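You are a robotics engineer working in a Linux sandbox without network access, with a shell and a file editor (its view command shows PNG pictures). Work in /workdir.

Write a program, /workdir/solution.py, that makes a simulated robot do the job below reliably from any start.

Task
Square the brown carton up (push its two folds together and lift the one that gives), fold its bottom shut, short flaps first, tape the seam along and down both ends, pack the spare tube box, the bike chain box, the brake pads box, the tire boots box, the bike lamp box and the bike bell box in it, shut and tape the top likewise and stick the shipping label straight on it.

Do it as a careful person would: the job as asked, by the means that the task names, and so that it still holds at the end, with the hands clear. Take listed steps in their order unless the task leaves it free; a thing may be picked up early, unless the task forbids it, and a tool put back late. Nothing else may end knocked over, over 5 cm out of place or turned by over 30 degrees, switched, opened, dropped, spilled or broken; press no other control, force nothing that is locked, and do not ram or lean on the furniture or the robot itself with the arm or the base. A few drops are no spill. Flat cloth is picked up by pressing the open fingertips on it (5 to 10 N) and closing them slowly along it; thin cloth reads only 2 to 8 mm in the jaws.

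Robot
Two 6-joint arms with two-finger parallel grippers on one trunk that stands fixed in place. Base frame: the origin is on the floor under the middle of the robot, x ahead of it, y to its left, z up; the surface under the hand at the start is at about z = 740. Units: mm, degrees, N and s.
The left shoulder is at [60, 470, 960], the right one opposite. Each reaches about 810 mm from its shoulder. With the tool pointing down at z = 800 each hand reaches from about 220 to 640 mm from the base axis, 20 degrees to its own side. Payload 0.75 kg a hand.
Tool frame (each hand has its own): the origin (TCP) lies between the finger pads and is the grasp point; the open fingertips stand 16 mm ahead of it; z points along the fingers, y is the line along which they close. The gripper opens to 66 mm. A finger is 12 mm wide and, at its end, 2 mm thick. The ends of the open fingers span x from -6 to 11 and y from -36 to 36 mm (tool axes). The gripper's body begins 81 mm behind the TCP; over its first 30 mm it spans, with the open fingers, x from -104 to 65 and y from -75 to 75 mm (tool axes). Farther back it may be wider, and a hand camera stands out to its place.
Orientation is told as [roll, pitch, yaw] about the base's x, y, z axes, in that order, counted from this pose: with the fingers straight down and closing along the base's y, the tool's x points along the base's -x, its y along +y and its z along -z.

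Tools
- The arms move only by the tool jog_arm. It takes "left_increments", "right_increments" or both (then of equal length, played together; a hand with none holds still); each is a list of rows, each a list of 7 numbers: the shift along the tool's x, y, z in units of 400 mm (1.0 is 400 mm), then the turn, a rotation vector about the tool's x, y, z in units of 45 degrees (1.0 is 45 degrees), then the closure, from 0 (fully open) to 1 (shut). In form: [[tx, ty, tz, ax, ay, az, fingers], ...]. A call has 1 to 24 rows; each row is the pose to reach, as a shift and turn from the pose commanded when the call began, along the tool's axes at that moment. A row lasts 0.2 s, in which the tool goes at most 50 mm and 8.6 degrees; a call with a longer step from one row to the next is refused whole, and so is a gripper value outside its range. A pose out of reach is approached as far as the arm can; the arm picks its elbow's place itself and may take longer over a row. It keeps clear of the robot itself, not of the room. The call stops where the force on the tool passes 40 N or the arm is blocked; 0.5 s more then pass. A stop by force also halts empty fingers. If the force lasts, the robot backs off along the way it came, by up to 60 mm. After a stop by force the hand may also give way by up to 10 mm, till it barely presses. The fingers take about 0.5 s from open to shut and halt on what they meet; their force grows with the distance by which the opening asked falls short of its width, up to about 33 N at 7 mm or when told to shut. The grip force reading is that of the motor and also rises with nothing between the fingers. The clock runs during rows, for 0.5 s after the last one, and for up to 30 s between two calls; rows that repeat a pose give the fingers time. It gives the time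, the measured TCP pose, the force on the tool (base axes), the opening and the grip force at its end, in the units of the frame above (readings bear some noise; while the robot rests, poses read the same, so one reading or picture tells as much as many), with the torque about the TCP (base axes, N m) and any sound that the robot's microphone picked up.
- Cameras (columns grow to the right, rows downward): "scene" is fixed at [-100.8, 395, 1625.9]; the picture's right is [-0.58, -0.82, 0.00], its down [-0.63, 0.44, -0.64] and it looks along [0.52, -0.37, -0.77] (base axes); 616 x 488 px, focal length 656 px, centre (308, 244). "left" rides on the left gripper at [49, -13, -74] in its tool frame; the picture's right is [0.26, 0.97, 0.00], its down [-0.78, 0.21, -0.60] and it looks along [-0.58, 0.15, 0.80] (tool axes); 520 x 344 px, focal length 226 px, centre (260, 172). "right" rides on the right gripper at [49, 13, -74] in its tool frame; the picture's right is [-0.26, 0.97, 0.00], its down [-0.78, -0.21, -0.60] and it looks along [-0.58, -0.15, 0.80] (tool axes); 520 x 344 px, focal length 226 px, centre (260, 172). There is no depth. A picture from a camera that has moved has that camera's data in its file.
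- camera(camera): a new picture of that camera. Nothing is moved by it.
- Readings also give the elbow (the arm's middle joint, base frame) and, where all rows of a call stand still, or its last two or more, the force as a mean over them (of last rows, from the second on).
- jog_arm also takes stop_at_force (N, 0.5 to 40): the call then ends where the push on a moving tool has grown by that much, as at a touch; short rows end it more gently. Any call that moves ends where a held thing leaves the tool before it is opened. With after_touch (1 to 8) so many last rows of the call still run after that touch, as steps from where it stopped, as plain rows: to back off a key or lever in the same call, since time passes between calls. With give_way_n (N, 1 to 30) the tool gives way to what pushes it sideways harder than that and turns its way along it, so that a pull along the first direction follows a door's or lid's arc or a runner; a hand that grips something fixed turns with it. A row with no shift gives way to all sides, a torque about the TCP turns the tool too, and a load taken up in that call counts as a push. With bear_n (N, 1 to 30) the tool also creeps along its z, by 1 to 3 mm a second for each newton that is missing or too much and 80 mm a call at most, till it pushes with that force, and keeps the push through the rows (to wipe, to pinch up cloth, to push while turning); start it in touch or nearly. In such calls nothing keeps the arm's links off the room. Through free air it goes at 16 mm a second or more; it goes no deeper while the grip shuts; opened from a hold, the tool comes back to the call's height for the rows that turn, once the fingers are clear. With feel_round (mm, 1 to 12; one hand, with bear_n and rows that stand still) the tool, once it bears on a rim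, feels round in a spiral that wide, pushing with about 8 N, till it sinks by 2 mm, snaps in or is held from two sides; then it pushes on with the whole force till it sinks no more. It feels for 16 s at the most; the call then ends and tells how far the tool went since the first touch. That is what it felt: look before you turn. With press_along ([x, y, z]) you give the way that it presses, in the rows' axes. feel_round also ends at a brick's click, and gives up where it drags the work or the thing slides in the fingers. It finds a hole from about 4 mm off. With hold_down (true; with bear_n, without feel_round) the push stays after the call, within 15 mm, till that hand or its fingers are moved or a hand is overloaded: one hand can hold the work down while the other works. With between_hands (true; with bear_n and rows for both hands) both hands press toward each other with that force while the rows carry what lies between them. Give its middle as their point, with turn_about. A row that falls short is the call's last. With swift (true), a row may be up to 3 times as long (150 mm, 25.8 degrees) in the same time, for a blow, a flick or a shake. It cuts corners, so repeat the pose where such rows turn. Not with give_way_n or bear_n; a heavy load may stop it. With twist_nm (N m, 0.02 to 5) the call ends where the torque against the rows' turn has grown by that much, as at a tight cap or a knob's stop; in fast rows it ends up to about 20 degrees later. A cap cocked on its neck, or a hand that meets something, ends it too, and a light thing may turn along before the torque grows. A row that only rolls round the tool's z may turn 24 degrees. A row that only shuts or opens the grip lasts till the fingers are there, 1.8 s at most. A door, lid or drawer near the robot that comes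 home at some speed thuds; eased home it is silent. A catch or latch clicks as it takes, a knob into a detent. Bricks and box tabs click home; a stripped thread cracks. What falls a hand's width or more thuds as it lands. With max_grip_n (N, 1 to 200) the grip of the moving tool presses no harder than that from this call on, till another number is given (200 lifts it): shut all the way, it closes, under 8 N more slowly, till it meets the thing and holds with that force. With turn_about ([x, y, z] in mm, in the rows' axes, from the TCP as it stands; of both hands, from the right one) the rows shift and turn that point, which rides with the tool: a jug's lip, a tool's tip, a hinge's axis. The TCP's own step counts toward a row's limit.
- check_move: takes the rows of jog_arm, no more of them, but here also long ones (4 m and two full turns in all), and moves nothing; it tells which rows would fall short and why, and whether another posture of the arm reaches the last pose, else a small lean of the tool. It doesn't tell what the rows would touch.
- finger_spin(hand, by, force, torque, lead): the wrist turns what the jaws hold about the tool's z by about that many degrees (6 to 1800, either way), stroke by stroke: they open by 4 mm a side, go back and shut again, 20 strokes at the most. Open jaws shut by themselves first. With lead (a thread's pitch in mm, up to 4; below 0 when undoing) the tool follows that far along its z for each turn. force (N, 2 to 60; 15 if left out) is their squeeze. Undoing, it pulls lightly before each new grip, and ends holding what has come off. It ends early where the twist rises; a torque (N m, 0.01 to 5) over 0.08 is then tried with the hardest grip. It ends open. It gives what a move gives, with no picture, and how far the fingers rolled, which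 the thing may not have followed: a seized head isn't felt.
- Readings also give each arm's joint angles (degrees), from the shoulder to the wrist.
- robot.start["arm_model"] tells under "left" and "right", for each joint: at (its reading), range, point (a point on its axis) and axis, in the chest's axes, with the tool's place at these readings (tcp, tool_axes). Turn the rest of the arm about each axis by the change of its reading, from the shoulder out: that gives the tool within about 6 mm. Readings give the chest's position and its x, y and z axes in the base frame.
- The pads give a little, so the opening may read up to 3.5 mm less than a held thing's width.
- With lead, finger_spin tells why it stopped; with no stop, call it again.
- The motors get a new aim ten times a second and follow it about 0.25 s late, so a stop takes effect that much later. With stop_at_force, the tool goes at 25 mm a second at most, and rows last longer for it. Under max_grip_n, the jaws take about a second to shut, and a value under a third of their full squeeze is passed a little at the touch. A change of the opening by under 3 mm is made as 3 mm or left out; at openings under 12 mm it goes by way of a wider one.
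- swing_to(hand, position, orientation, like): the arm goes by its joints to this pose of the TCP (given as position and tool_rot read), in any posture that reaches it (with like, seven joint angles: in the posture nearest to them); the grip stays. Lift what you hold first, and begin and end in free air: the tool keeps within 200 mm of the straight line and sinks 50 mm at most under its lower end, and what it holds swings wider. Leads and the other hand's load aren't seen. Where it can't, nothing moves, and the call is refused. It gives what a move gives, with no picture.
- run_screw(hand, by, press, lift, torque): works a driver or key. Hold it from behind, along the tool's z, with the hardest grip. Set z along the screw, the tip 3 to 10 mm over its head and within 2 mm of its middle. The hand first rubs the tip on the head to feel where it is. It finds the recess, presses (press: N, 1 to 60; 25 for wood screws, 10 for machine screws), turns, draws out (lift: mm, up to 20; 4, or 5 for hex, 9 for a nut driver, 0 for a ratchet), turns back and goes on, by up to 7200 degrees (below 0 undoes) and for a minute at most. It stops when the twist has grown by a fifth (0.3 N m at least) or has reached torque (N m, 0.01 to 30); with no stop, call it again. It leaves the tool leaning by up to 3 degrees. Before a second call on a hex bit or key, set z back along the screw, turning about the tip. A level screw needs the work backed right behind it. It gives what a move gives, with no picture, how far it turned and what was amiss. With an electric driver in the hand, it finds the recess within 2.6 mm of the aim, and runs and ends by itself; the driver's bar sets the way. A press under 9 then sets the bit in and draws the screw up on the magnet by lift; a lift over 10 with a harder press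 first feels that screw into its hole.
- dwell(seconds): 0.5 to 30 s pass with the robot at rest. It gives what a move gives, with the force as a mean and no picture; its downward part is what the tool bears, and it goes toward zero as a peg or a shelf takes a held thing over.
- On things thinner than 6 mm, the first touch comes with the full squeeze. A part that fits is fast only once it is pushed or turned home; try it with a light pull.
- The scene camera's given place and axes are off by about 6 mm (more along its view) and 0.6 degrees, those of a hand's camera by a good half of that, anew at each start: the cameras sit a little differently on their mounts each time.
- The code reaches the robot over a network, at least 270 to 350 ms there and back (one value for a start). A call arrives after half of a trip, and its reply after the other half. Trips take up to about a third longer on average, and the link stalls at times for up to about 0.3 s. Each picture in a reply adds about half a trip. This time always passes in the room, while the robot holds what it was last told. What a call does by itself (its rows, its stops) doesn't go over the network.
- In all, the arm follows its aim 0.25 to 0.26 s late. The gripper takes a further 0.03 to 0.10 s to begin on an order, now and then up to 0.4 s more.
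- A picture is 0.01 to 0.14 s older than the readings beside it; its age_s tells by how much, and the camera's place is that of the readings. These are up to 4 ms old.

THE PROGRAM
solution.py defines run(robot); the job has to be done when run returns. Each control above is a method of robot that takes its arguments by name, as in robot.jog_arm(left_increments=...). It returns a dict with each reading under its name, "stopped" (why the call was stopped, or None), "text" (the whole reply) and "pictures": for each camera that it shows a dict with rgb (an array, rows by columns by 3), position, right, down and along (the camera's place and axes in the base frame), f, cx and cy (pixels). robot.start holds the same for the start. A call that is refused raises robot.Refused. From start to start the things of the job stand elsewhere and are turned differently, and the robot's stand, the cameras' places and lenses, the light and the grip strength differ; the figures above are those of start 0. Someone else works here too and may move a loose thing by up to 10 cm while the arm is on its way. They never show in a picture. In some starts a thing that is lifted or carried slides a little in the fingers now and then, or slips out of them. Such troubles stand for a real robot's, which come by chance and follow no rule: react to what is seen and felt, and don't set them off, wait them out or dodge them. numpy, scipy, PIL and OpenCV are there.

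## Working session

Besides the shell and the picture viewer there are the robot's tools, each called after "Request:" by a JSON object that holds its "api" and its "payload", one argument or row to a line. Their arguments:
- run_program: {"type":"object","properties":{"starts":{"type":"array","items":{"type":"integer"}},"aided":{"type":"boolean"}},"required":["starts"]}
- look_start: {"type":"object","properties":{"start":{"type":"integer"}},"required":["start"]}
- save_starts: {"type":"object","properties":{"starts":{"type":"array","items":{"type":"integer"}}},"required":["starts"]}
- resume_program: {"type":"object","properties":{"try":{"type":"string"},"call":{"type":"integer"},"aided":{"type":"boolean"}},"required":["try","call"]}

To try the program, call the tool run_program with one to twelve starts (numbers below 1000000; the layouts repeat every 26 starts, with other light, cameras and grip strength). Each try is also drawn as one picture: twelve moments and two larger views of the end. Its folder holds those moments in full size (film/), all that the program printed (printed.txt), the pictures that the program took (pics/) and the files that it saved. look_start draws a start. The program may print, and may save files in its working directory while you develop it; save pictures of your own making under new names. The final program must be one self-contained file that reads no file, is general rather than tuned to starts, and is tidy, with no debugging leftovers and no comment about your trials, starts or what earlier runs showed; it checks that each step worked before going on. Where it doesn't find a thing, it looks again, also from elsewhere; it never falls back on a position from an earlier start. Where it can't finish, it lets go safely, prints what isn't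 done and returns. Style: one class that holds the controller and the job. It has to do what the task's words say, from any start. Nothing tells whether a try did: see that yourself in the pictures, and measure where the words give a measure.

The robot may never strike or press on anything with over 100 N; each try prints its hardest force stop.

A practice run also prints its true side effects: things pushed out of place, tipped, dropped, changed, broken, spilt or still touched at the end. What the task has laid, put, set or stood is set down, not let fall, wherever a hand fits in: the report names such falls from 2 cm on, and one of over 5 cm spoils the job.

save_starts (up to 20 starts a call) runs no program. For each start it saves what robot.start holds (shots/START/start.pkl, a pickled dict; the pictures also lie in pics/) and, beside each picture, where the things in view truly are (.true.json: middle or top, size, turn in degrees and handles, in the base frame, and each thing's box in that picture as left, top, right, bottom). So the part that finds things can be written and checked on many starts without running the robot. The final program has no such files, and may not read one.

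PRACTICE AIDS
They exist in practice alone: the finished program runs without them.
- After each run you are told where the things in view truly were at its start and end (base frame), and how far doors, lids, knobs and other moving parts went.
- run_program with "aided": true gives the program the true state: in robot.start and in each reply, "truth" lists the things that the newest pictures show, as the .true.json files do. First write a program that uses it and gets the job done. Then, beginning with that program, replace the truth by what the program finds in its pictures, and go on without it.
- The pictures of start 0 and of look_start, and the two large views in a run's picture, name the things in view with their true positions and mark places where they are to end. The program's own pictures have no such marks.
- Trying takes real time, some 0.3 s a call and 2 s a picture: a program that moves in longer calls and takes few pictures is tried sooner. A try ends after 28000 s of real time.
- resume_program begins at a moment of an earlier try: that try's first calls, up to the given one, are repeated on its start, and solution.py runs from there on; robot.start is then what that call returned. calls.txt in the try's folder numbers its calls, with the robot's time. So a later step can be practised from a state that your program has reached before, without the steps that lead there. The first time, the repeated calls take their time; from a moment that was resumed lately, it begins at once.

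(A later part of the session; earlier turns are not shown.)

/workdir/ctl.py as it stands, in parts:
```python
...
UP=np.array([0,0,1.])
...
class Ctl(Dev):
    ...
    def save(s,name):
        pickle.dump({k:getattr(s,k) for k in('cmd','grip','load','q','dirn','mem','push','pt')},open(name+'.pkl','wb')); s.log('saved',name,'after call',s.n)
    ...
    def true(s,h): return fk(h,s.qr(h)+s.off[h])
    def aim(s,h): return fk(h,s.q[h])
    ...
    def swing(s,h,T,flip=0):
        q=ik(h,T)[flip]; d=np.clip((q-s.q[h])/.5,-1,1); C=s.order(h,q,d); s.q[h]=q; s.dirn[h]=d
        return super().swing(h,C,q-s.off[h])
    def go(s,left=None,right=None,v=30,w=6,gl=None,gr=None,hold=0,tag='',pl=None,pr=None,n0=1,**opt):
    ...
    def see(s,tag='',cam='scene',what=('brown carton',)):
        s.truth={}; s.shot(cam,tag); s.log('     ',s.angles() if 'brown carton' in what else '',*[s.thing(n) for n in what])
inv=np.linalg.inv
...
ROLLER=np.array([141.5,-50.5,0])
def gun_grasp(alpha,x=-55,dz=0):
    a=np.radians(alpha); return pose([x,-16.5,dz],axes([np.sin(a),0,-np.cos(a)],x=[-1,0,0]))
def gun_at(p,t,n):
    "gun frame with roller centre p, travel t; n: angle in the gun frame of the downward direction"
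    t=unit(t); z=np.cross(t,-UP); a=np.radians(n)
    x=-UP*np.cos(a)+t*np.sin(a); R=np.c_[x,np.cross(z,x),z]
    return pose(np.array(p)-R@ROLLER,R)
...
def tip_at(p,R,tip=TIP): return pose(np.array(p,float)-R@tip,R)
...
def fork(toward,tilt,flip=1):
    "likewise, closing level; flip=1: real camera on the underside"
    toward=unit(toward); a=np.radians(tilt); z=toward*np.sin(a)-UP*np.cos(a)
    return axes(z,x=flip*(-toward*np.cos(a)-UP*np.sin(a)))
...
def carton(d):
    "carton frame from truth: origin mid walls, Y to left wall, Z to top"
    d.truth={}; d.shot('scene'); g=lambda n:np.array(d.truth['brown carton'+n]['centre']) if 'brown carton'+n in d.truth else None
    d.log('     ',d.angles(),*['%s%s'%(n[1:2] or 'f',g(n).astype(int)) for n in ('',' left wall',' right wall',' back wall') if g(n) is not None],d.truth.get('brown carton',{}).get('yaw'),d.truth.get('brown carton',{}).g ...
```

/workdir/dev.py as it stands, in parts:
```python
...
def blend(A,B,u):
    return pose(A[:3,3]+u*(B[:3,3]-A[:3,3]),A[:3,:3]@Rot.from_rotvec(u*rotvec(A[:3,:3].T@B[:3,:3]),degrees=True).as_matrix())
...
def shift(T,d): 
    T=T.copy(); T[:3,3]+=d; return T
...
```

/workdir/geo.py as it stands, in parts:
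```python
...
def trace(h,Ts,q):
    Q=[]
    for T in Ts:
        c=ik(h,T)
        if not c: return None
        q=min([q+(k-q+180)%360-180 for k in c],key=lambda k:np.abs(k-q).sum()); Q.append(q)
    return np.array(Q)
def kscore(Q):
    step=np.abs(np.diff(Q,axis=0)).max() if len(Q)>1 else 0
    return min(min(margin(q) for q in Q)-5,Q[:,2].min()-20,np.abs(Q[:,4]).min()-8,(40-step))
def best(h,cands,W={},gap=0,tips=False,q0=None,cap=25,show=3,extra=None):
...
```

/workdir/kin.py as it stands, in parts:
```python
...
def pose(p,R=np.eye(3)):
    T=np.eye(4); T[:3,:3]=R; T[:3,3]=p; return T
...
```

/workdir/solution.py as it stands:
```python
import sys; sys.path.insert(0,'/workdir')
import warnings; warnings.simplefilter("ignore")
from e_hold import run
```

View /workdir/v/a.png

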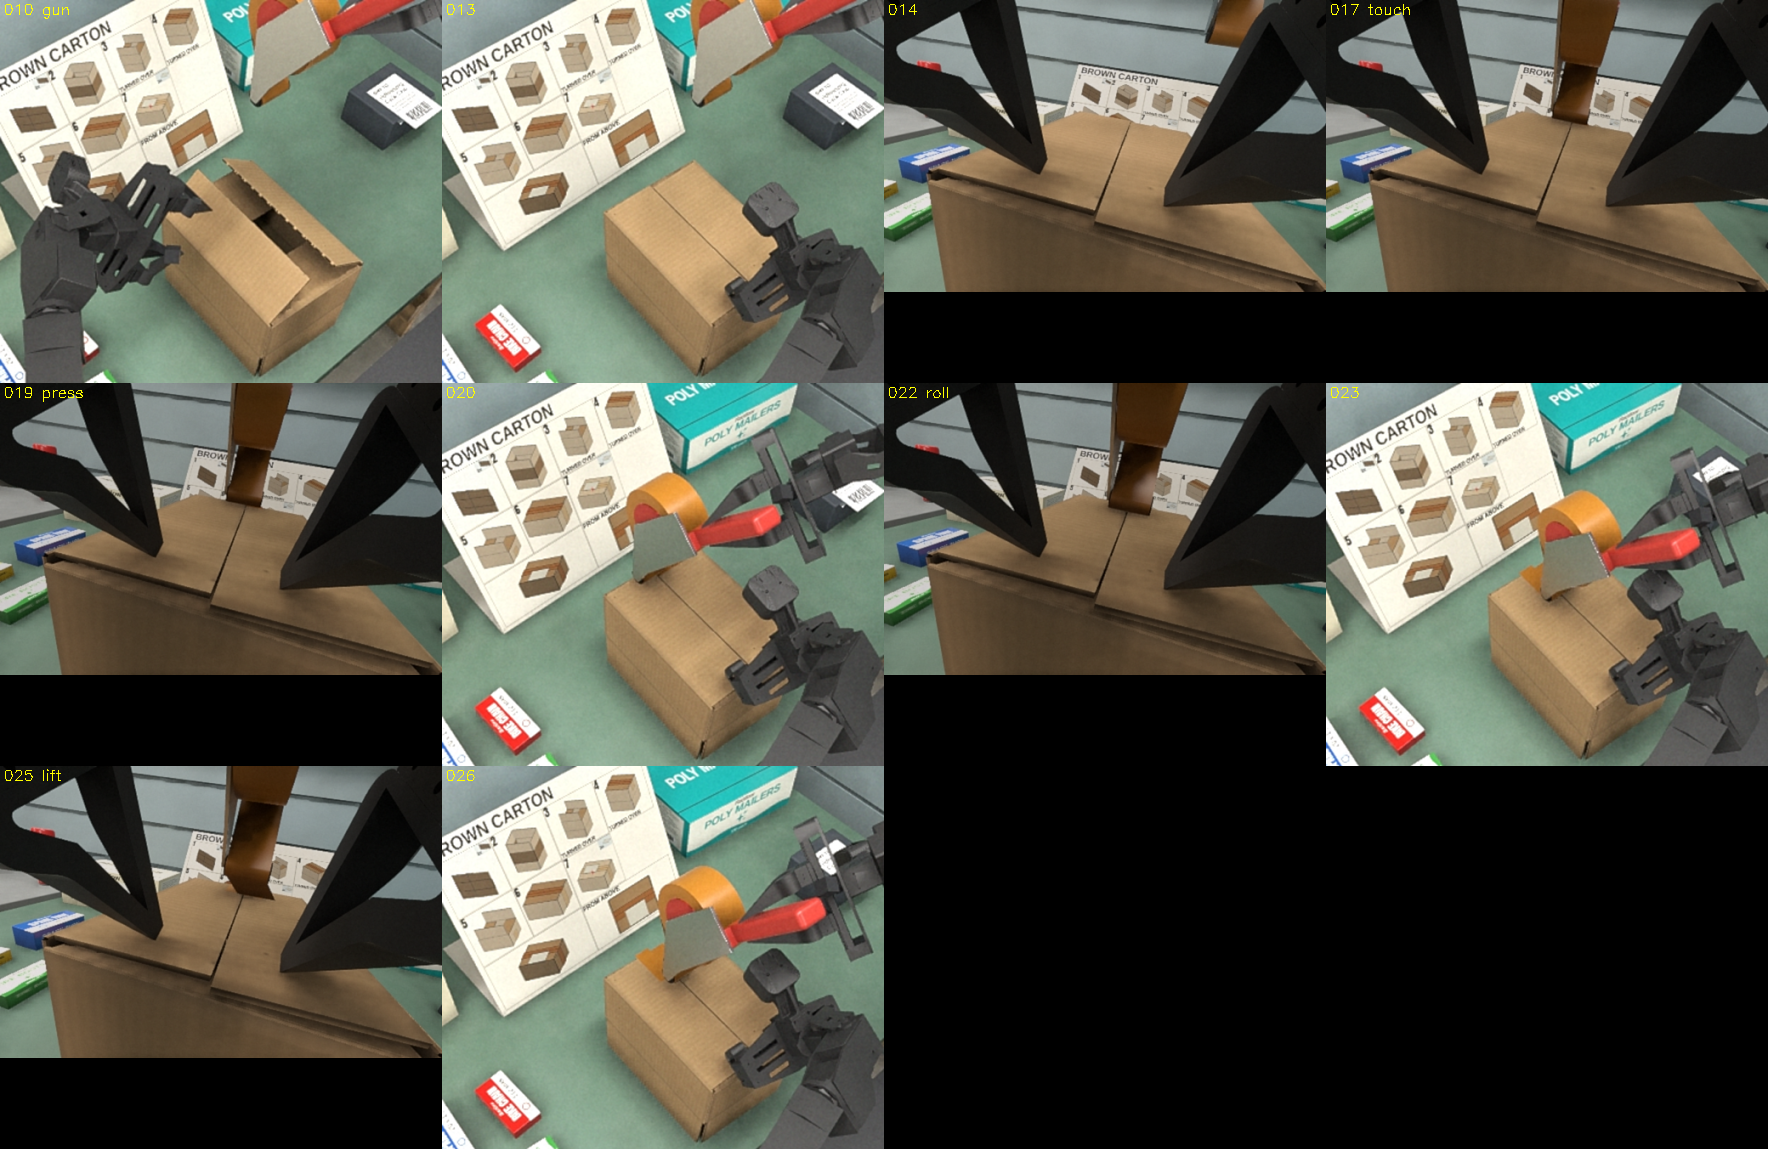

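```bash
cd /workdir
cat > e_tape.py <<'E'
from geo import *
S=pose([397,-31,923],rz(87.5)); t=S[:3,1]; GN=('red tape gun',)
def L(y,dz,tilt=50): return tip_at((S@[0,y,dz+3,1])[:3],fork(-t,tilt,-1))
H=gun_grasp(42,-55,3)
def g(y,z,n): return gun_at((S@[0,y,z,1])[:3],t,n)@H
def run(robot):
    d=Ctl(robot,state='/workdir/runs/036_start21/gun.pkl'); d.pt['right']=(inv(H)@np.r_[ROLLER,1])[:3]
    d.go(right=g(-140,100,-8))
    d.swing('left',L(5,80),best('left',{0:[L(5,80),L(5,0)]})[1]); d.go(left=L(5,0),pl=-20*UP,v=8); carton(d); d.save('held')
    d.go(right=[g(-140,0,-8),g(-140,-55,-8)],v=15); d.go(right=g(-130,-55,-8),v=4); d.go(pr=3*t,n0=3); d.see('wall','scene',GN)
    d.go(pr=3*t+5*UP,n0=2); d.go(right=g(-130,-25,-8),v=4); carton(d); d.go(right=g(-130,0,-8),v=4); carton(d)
    d.go(right=[g(-118-12*np.cos(a),12*np.sin(a),-8) for a in np.radians([30,60,90])],pr=6*t-3*UP,v=4); carton(d)
    d.go(right=g(-80,12,-15),v=4); carton(d); d.see('','left',GN); d.save('over')
if __name__=='__main__':
    best('left',{0:[L(5,80),L(5,0)]}); best('right',{0:[g(-140,100,-8),g(-140,-55,-8),g(-80,12,-15)]})
E
python3 e_tape.py; sed -i 's/from e_[a-z0-9]* import/from e_tape import/' solution.py
```

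```text
left score 25 0 flip 0 kin 26 clear 99  0 [ 71  35  60 -49  70 -99] [ 71  39  69 -53  62 -88]
left score 25 0 flip 1 kin 26 clear 99  0 [ 71  35  60 130 -70  80] [ 71  39  69 126 -62  91]
right nothing
```

```bash
cd /workdir && cat > t1.py <<'E'
from geo import *
H=gun_grasp(42,-55,3)
way=[(-145,-55,-6),(-130,-55,-6),(-130,0,-8),(-118,12,-12),(-60,12,-30),(0,12,-40),(60,12,-50),(118,12,-58),(130,0,-58),(130,-62,-58),(130,-62,-40),(130,-62,-20)]
for yaw in (45,60,70,80,90):
  for c in ((385,-30),(385,-80),(410,-80),(410,-120),(430,-120)):
    o=[]
    for z in (923,845):
        S=pose([*c,z],rz(yaw)); t=S[:3,1]
        Ts=[gun_at((S@[0,y,zz,1])[:3],t,n)@H for y,zz,n in way]; Ts=[blend(a,b,u) for a,b in zip(Ts,Ts[1:]) for u in (0,.5)]+Ts[-1:]
        s=ik('right',Ts[0]); Q=trace('right',Ts,s[0]) if s else None
        o.append('--' if Q is None else 'm%d J3 %d..%d J5 %d..%d J2 %d J6 %d..%d'%(min(map(margin,Q)),Q[:,2].min(),Q[:,2].max(),Q[:,4].min(),Q[:,4].max(),Q[:,1].min(),Q[:,5].min(),Q[:,5].max()))
    print(yaw,c,' | '.join(o))
E
python3 t1.py
```

```text
45 (385, -30) -- | --
45 (385, -80) m-51 J3 39..99 J5 31..89 J2 0 J6 152..226 | m-65 J3 50..109 J5 17..84 J2 0 J6 141..240
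45 (410, -80) m-48 J3 41..94 J5 32..86 J2 2 J6 150..223 | m-62 J3 51..104 J5 19..82 J2 4 J6 139..237
45 (410, -120) m-52 J3 62..98 J5 33..83 J2 -3 J6 140..227 | m-65 J3 69..108 J5 20..79 J2 0 J6 125..240
45 (430, -120) m-50 J3 62..94 J5 34..81 J2 0 J6 139..225 | m-64 J3 70..104 J5 22..77 J2 1 J6 125..239
60 (385, -30) m-45 J3 65..87 J5 39..75 J2 6 J6 136..220 | m-59 J3 72..98 J5 25..71 J2 8 J6 125..234
60 (385, -80) m-52 J3 79..100 J5 37..73 J2 -1 J6 127..227 | m-65 J3 88..109 J5 22..70 J2 1 J6 113..240
60 (410, -80) m-51 J3 73..98 J5 35..70 J2 0 J6 127..226 | m-65 J3 87..107 J5 23..67 J2 3 J6 114..240
60 (410, -120) m-56 J3 78..107 J5 33..70 J2 -5 J6 120..231 | m-70 J3 91..116 J5 20..67 J2 -2 J6 106..245
60 (430, -120) m-55 J3 73..106 J5 32..68 J2 -3 J6 121..230 | m-70 J3 86..115 J5 19..65 J2 0 J6 108..245
70 (385, -30) m-52 J3 61..98 J5 33..65 J2 3 J6 126..227 | m-66 J3 76..107 J5 20..62 J2 6 J6 114..241
70 (385, -80) m-57 J3 70..110 J5 31..65 J2 -5 J6 118..232 | m-72 J3 84..118 J5 17..63 J2 -1 J6 105..247
70 (410, -80) m-58 J3 63..109 J5 29..62 J2 -3 J6 119..233 | m-72 J3 77..117 J5 16..60 J2 0 J6 107..247
70 (410, -120) m-61 J3 68..118 J5 27..62 J2 -10 J6 113..236 | m-77 J3 82..126 J5 14..60 J2 -5 J6 100..252
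70 (430, -120) m-61 J3 62..118 J5 26..61 J2 -8 J6 114..236 | m-78 J3 77..125 J5 13..58 J2 -4 J6 102..253
80 (385, -30) m-59 J3 47..112 J5 25..65 J2 -2 J6 119..234 | m-75 J3 65..118 J5 13..55 J2 2 J6 108..250
80 (385, -80) m-63 J3 58..123 J5 24..64 J2 -11 J6 112..238 | m-81 J3 74..129 J5 10..57 J2 -6 J6 100..256
80 (410, -80) m-64 J3 48..124 J5 23..68 J2 -10 J6 113..239 | m-82 J3 65..129 J5 8..55 J2 -4 J6 102..257
80 (410, -120) m-66 J3 56..132 J5 21..68 J2 -17 J6 108..241 | m-86 J3 71..138 J5 6..57 J2 -11 J6 95..261
80 (430, -120) m-66 J3 47..133 J5 20..71 J2 -16 J6 108..241 | m-140 J3 64..138 J5 -6..59 J2 -9 J6 93..315
90 (385, -30) -- | m-132 J3 48..132 J5 -8..63 J2 -3 J6 98..307
90 (385, -80) m-67 J3 42..138 J5 17..75 J2 -19 J6 103..242 | m32 J3 60..142 J5 -54..62 J2 -12 J6 50..129
90 (410, -80) m-69 J3 24..139 J5 15..82 J2 -18 J6 100..244 | m26 J3 49..143 J5 -51..66 J2 -11 J6 56..104
90 (410, -120) m-68 J3 39..146 J5 15..79 J2 -27 J6 93..243 | m26 J3 57..151 J5 -54..66 J2 -19 J6 64..120
90 (430, -120) m-69 J3 21..147 J5 14..86 J2 -26 J6 91..244 | m25 J3 48..152 J5 -52..70 J2 -17 J6 16..148
```

```bash
cd /workdir && cat > t1.py <<'E'
from geo import *
H=gun_grasp(42,-55,3)
way=[(-145,-55,-6),(-130,-55,-6),(-130,0,-8),(-118,12,-12),(-60,12,-30),(0,12,-40),(60,12,-46),(118,12,-52),(130,0,-52),(130,-62,-52),(130,-62,-40),(130,-62,-20)]
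res=[]
for yaw in range(-180,180,10):
  for c in itertools.product((350,385,420,460),(-160,-120,-80,-30,30)):
    o=[];sc=[]
    for z in (923,845):
        S=pose([*c,z],rz(yaw)); t=S[:3,1]
        Ts=[gun_at((S@[0,y,zz,1])[:3],t,n)@H for y,zz,n in way]
        if not all(ik('right',T) for T in Ts[:3]+Ts[-3:]): sc.append(-99); o.append(''); continue
        Ts=[blend(a,b,u) for a,b in zip(Ts,Ts[1:]) for u in (0,.33,.67)]+Ts[-1:]
        Qs=[Q for Q in (trace('right',Ts,q) for q in ik('right',Ts[0])) if Q is not None]
        if not Qs: sc.append(-99); o.append(''); continue
        Q=max(Qs,key=kscore); sc.append(kscore(Q))
        o.append('k%d J3 %d..%d J4 %d..%d J5 %d..%d J6 %d..%d'%(kscore(Q),*np.c_[Q[:,2:].min(0),Q[:,2:].max(0)].ravel()))
    res.append((min(sc),yaw,c,' | '.join(o)))
res.sort(reverse=True)
seen={}
for r in res:
    seen[r[1]]=seen.get(r[1],0)+1
    if r[0]>-8 and seen[r[1]]<=3: print(*r[1:])
E
time python3 t1.py
```

```text
120 (350, -160) k4 J3 24..164 J4 48..65 J5 65..101 J6 21..99 | k-4 J3 48..177 J4 48..71 J5 58..88 J6 -6..83
real	0m2.306s
user	0m2.454s
sys	0m0.056s
```

```bash
cd /workdir && cat > t1.py <<'E'
from geo import *
import json
H=gun_grasp(42,-55,3)
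S=pose([397,-31,923],rz(87.5)); t=S[:3,1]
for n in (-10,-20,-30,-40,-55):
  print(n,*[(ik('right',gun_at((S@[0,y,z,1])[:3],t,n)@H) or [np.zeros(6)])[0].astype(int)[2:] for y,z in ((-60,12),(0,12),(60,12),(130,0),(130,-60))])
import glob
G=[]
for i in range(26):
    T={}
    for f in glob.glob(f'shots/{i}/pics/*.true.json'):
        d=json.load(open(f))
        for x in (d if isinstance(d,list) else d['things']): T[x['name']]=x
    g=T.get('red tape gun'); c=T['brown carton'] if 'brown carton' in T else None
    print(i,g and (g['centre'][:2],g['yaw']),c and (c['centre'][:2],c['yaw']),end=' ; ')
E
python3 t1.py
```

```text
-10 [ 57  33  63 120] [ 72  31  56 122] [ 83  27  50 128] [ 94  21  43 137] [104  27  32 129]
-20 [ 74  28  49 116] [ 84  23  43 122] [ 92  16  39 133] [101   3  35 149] [110   4  23 148]
-30 [ 87  20  35 116] [ 95  10  31 129] [101  -3  30 146] [107 -23  30 171] [ 116  -35   20 -175]
-40 [ 99   5  21 125] [105 -15  21 149] [109 -35  25 172] [ 112  -52   32 -164] [ 120  -70   26 -143]
-55 [ 113  -82   12 -154] [ 117  -83   22 -149] [ 118  -82   32 -146] [ 118  -82   44 -140] [ 125  -94   43 -122]
0 None ([420.0, -2.0], -95.0) ; 1 None ([387.0, 29.0], -106.0) ; 2 None ([499.0, 24.0], -86.0) ; 3 None ([452.0, 58.0], -75.0) ; 4 None ([486.0, 43.0], -85.0) ; 5 None ([355.0, 50.0], -63.0) ; 6 None ([372.0, 33.0], -90.0) ; 7 None ([476.0, 81.0], -81.0) ; 8 None ([392.0, 97.0], -65.0) ; 9 None ([443.0, -13.0], -123.0) ; 10 None ([363.0, 75.0], -83.0) ; 11 None ([417.0, 49.0], -70.0) ; 12 None ([502.0, 56.0], -95.0) ; 13 None None ; 14 None ([412.0, 41.0], -68.0) ; 15 None ([371.0, 68.0], -76.0) ; 16 None ([357.0, 57.0], -76.0) ; 17 None ([485.0, 26.0], -87.0) ; 18 None ([464.0, 85.0], -88.0) ; 19 None ([398.0, 34.0], -62.0) ; 20 None ([366.0, 55.0], -57.0) ;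 21 None ([405.0, 35.0], -90.0) ; 22 None ([405.0, 35.0], -90.0) ; 23 None ([405.0, 35.0], -90.0) ; 24 None ([405.0, 35.0], -90.0) ; 25 None ([405.0, 35.0], -90.0) ; 
```

```bash
cd /workdir && cat > e_tape.py <<'E'
from geo import *
S=pose([397,-31,923],rz(87.5)); t=S[:3,1]; GN=('red tape gun',)
H=gun_grasp(42,-55,3)
def g(y,z,n): return gun_at((S@[0,y,z,1])[:3],t,n)@H
def L(dz,y=-10): return tip_at((S@[60,y,dz+4,1])[:3],fork(-S[:3,0],60,-1))
def run(robot):
    d=Ctl(robot,state='/workdir/runs/036_start21/held.pkl'); d.pt['right']=(inv(H)@np.r_[ROLLER,1])[:3]
    d.go(right=g(-100,40,-30)); d.go(right=g(-100,12,-30),v=5); d.go(pr=-4*UP,n0=2)
    d.go(right=g(-70,12,-30),v=1.5,pr=-4*UP+5*t,tag='slow');d.go(right=g(-20,12,-25),v=10,tag='fast'); 
    d.go(left=shift(d.aim('left'),[-30,0,30]),pl=0,v=8); carton(d)
    d.go(left=shift(d.aim('left'),[0,200,0])); d.swing('left',L(50),best('left',{0:[L(50),L(0)]})[1]); d.go(left=L(0),pl=-15*UP,v=8); carton(d); d.save('mid')
    d.go(right=g(118,12,-22),v=6); carton(d); d.save('edge')
    d.go(right=[g(118+12*np.sin(a),12*np.cos(a),-22) for a in np.radians([30,60,90])],pr=-2*t-5*UP,v=3); carton(d)
    d.go(right=g(130,-30,-22),v=4); carton(d); d.go(right=g(130,-60,-22),v=4); carton(d);d.save('down')
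    d.go(right=g(160,-60,-22),pr=0,v=4); carton(d); d.go(right=g(180,0,-22),v=6); carton(d)
E
sed -i 's/from e_[a-z0-9]* import/from e_tape import/' solution.py
```

```text
(no output)
```

Request:
{"api": "resume_program", "payload": {
  "try": "runs/036_start21",
  "call": 141,
  "aided": true
}}

```text
start 21: the program ran to its end; ended at 354 s after 23 calls; force stops 1, the hardest at 40 N; side effects: bs carton front bottom is still touched; bs carton back bottom is still touched; picture: runs/037_start21/film.png
truly, at the start (base frame, mm): brown carton middle [405.0, 35.0, 742.0], turned -90.0 degrees; spare tube box middle [535.0, 345.0, 760.0], turned -4.0 degrees; brown carton inside top [360.0, 35.0, 823.0], turned -90.0 degrees; bike chain box middle [525.0, 240.0, 752.0], turned 3.0 degrees; brake pads box middle [410.0, 350.0, 751.0], turned 5.0 degrees; tire boots box middle [405.0, 245.0, 751.0], turned -6.0 degrees; bike lamp box middle [305.0, 345.0, 757.0], turned -86.0 degrees; bike bell box middle [305.0, 240.0, 759.0], turned -95.0 degrees; shipping label middle [490.0, -500.0, 815.0], turned -90.0 degrees; brown carton back bottom flap middle [314.0, -125.0, 751.0], turned to 0.0 degrees (shut 90.0, open 0.0); brown carton back wall middle [405.0, -125.0, 751.0], turned to 178.0 degrees (shut 90.0, open 0.0); brown carton front bottom flap middle [314.0, 35.0, 742.0], turned to 0.0 degrees (shut 90.0, open 0.0); brown carton left bottom flap middle [318.0, 70.0, 748.0], turned to 0.0 degrees (shut 90.0, open 0.0); brown carton back top flap middle [496.0, -125.0, 751.0], turned to 0.0 degrees (shut 90.0, open 0.0); brown carton left wall middle [405.0, 70.0, 748.0], turned to 2.0 degrees (shut 90.0, open 0.0); brown carton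 front top flap middle [496.0, 35.0, 742.0], turned to 0.0 degrees (shut 90.0, open 0.0)
truly, at the end (base frame, mm): brown carton middle [405.0, -26.0, 871.0], turned -50.0 degrees; spare tube box middle [535.0, 345.0, 760.0], turned -4.0 degrees; brown carton inside top [468.0, 27.0, 916.0], turned -50.0 degrees; bike chain box middle [525.0, 240.0, 752.0], turned 3.0 degrees; brake pads box middle [410.0, 350.0, 751.0], turned 5.0 degrees; tire boots box middle [406.0, 246.0, 751.0], turned -5.0 degrees; bike lamp box middle [305.0, 345.0, 757.0], turned -86.0 degrees; bike bell box middle [305.0, 240.0, 759.0], turned -95.0 degrees; shipping label middle [490.0, -500.0, 815.0], turned -90.0 degrees; brown carton front bottom flap middle [432.0, -3.0, 944.0], turned to 58.2 degrees (shut 90.0, open 0.0); brown carton left bottom flap middle [417.0, 89.0, 911.0], turned to 100.0 degrees (shut 90.0, open 0.0); brown carton back bottom flap middle [496.0, 60.0, 935.0], turned to 71.1 degrees (shut 90.0, open 0.0); brown carton left wall middle [390.0, 119.0, 871.0], turned to 92.3 degrees (shut 90.0, open 0.0); brown carton right bottom flap middle [514.0, -30.0, 911.0], turned to 99.5 degrees (shut 90.0, open 0.0); brown carton back wall middle [526.0, 85.0, 871.0], turned to 87.7 degrees (shut 90.0, open 0.0); brown carton right wall middle [541.0, -59.0, 871.0], turned to 92.3 degrees (shut 90.0, open 0.0)
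truly, parts that move: brown carton back bottom flap turns from 90 (shut) to 0 (open) degrees: 0 at the start, 0 to 90.5 on the way, 71.1 at the end; brown carton back wall turns from 90 (shut) to 0 (open) degrees: 178 at the start, 87.7 to 178 on the way, 87.7 at the end; brown carton front bottom flap turns from 90 (shut) to 0 (open) degrees: 0 at the start, 0 to 90.5 on the way, 58.2 at the end; brown carton left bottom flap turns from 90 (shut) to 0 (open) degrees: 0 at the start, 0 to 100.1 on the way, 100 at the end; brown carton back top flap turns from 90 (shut) to 0 (open) degrees: 0 at the start, 0 to 1 on the way, 0.6 at the end; brown carton left wall turns from 90 (shut) to 0 (open) degrees: 2 at the start, 2 to 92.3 on the way, 92.3 at the end; brown carton front top flap turns from 90 (shut) to 0 (open) degrees: 0 at the start, 0 to 1.2 on the way, 1 at the end; brown carton right bottom flap turns from 90 (shut) to 0 (open) degrees: 99.6 at the start, 99.5 to 99.6 on the way, 99.5 at the end
```

```bash
cd /workdir && ./last.sh 4 0.85 200,60,560,400 | tail -n 36
```

```text
runs/037_start21
#1    r p[ 433 -22 1142] e[ 1 -1 -1] F[-6 -8 -5]
#2    r p[ 434 -21 1115] e[ 2 0 -1] F[4 5 5]
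#3    r p[ 433 -22 1111] e[ 0 -1 -5] F[2 1 2]
#4 slow   r p[ 386 -9 1105] e[-16 10 -11] F[9 8 4]
#5 fast   r p[ 351 -8 1110] e[-17 10 -11] F[7 9 2]
#6    l p[279 -25 956] e[2 1 0] F[ 1 -1 -4]
      kbf=58 kw=92 fbf=59 lbf=100 ltf=0 lw=87 rbf=99 f[ 369 -116  871] l[263 -24 871] b[390  47 871] -5.0 90
#8    l p[279 172 958] e[ 1 -2 2] F[ 1 -8 2]
#9 t329.5 swing  
     l p[409  29 977] e[0 0 0] F[-6  5  2]
#10  STOP stopped in row 7 (left hand): the force on the tool passed its limit at 40 N (the readings  l p[411 27 953] e[ 2 -2 25] F[-3 1 1]
      kbf=71 kw=87 fbf=58 ftf=1 lbf=100 lw=92 rbf=99 rw=92 f[405 -26 871] l[390 119 871] r[541 -59 871] b[526  85 871] -50.0 90
saved mid after call 11
#12    r p[ 227 -4 1111] e[-13 8 -12] F[4 9 2]
      kbf=71 kw=87 fbf=58 ftf=1 lbf=100 lw=92 rbf=99 rw=92 f[405 -26 871] l[390 119 871] r[541 -59 871] b[526  85 871] -50.0 90
saved edge after call 13
#14    r p[ 236 -12 1099] e[ 8 0 -11] F[2 9 3]
      kbf=71 kw=87 fbf=58 ftf=1 lbf=100 lw=92 rbf=99 rw=92 f[405 -26 871] l[390 119 871] r[541 -59 871] b[526  85 871] -50.0 90
#16    r p[ 238 -12 1067] e[ 9 0 -13] F[0 1 6]
      kbf=71 kw=87 fbf=58 ftf=1 lbf=100 lw=92 rbf=99 rw=92 f[405 -26 871] l[390 119 871] r[541 -59 871] b[526  85 871] -50.0 90
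#18    r p[ 236 -14 1036] e[ 8 -1 -14] F[1 1 4]
      kbf=71 kw=87 fbf=58 ftf=1 lbf=100 lw=92 rbf=99 rw=92 f[405 -26 871] l[390 119 871] r[541 -59 871] b[526  85 871] -50.0 90
saved down after call 19
#20    r p[ 203 -10 1047] e[ 4 1 -4] F[3 9 1]
      kbf=71 kw=87 fbf=58 ftf=1 lbf=100 lw=92 rbf=99 rw=92 f[405 -26 871] l[390 119 871] r[541 -59 871] b[526  85 871] -50.0 90
#22    r p[ 184 -10 1107] e[ 5 0 -3] F[ 2 1 -6]
      kbf=71 kw=87 fbf=58 ftf=1 lbf=100 lw=92 rbf=99 rw=92 f[405 -26 871] l[390 119 871] r[541 -59 871] b[526  85 871] -50.0 90
```

View /workdir/v/a.png

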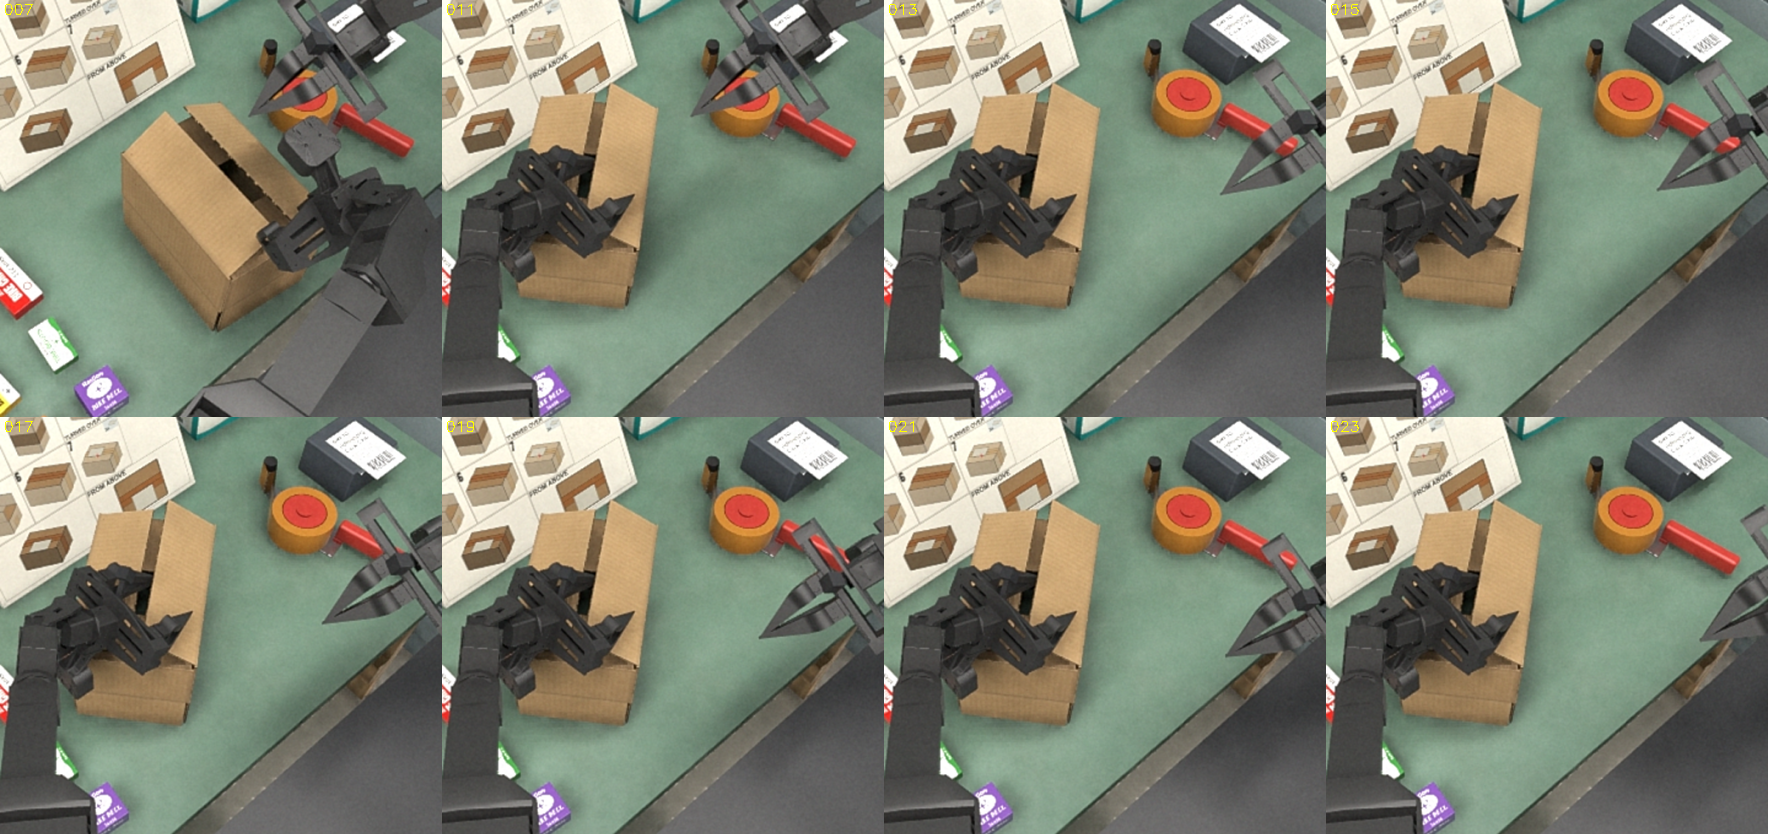

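```bash
cd /workdir && ls runs/037_start21 runs/037_start21/film | head -60; sed -n 126,146p runs/037_start21/calls.txt | cut -c1-220; echo; sed -n 126,146p runs/036_start21/calls.txt | cut -c1-220
```

```text
runs/037_start21:
calls.txt
down.pkl
edge.pkl
film
film.png
log.txt
mid.pkl
pics
printed.txt
shot_007_scene.pkl
shot_011_scene.pkl
shot_013_scene.pkl
shot_015_scene.pkl
shot_017_scene.pkl
shot_019_scene.pkl
shot_021_scene.pkl
shot_023_scene.pkl
solution.py

runs/037_start21/film:
00_279s.png
01_296s.png
02_312s.png
03_324s.png
04_332s.png
05_338s.png
06_341s.png
07_344s.png
08_347s.png
09_350s.png
10_353s.png
11_354s.png
126 279.2 s jog_arm
127 279.5 s camera
128 281.3 s jog_arm
129 283.4 s swing_to
130 285.8 s jog_arm
131 287.8 s jog_arm
132 290.1 s jog_arm
133 292.3 s jog_arm
134 296.3 s jog_arm
135 301.9 s jog_arm
136 303.1 s jog_arm
137 303.4 s camera
138 306.3 s swing_to
139 309.1 s jog_arm
140 309.4 s camera
141 309.9 s camera
142 311.9 s jog_arm
143 313.9 s jog_arm
144 315.1 s jog_arm
145 320.0 s jog_arm
146 321.6 s jog_arm

126 279.2 s jog_arm
127 279.5 s camera
128 281.3 s jog_arm
129 283.4 s swing_to
130 285.8 s jog_arm
131 287.8 s jog_arm
132 290.1 s jog_arm
133 291.6 s jog_arm
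134 295.6 s jog_arm
135 301.2 s jog_arm
136 302.4 s jog_arm
137 302.7 s camera
138 305.6 s swing_to
139 308.4 s jog_arm
140 308.7 s camera
141 309.2 s camera
142 311.2 s jog_arm
143 313.0 s jog_arm
144 313.3 s camera
145 314.9 s jog_arm
146 315.2 s camera
```

View /workdir/runs/037_start21/film.png

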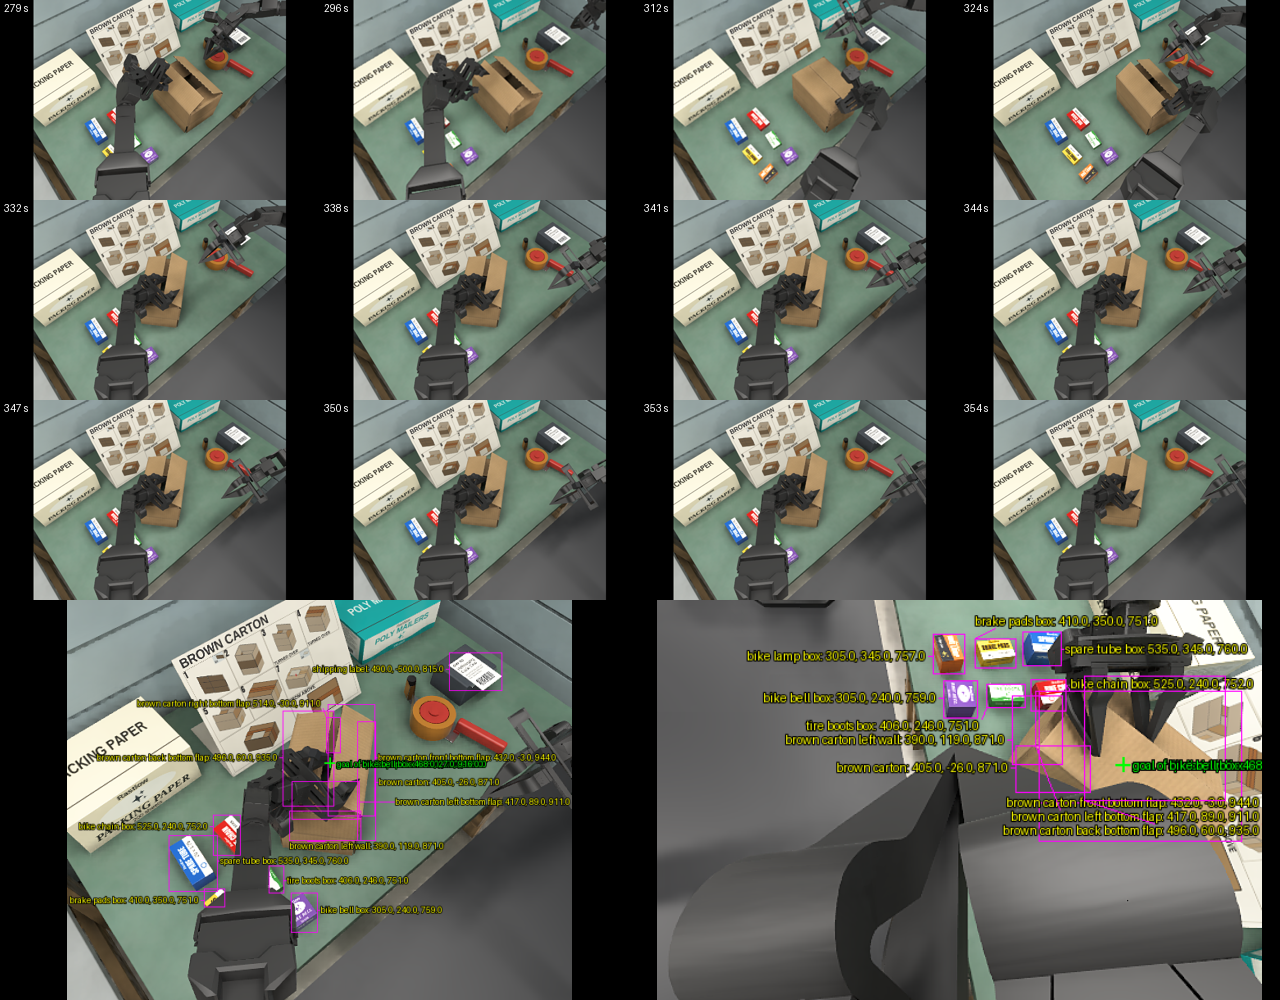

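```bash
cd /workdir
cat > t2.py <<'E'
import pickle,cv2,numpy as np
ims=[]
for i in range(22):
    p=pickle.load(open(f'shots/{i}/start.pkl','rb'))['pictures']['scene']
    xs=np.arange(820,120,-2.5); ys=np.arange(560,-680,-2.5)
    P=np.stack(np.broadcast_arrays(xs[:,None],ys[None,:],765.),-1)-p['position']
    z=P@p['along']; u=p['cx']+p['f']*(P@p['right'])/z; v=p['cy']+p['f']*(P@p['down'])/z
    im=cv2.remap(p['rgb'][:,:,::-1].copy(),u.astype('f4'),v.astype('f4'),cv2.INTER_LINEAR)
    for x in (200,400,600): cv2.line(im,(0,int((820-x)/2.5)),(600,int((820-x)/2.5)),(255,255,0),1)
    for y in (-400,-200,0,200,400): cv2.line(im,(int((560-y)/2.5),0),(int((560-y)/2.5),300),(255,255,0),1)
    cv2.putText(im,str(i),(3,20),0,.7,(0,255,255),2); ims.append(im)
ims+=[ims[0]*0]*2
cv2.imwrite('v/b.png',np.vstack([np.hstack(ims[i:i+4]) for i in range(0,24,4)]))
E
python3 t2.py
```

```text
(no output)
```

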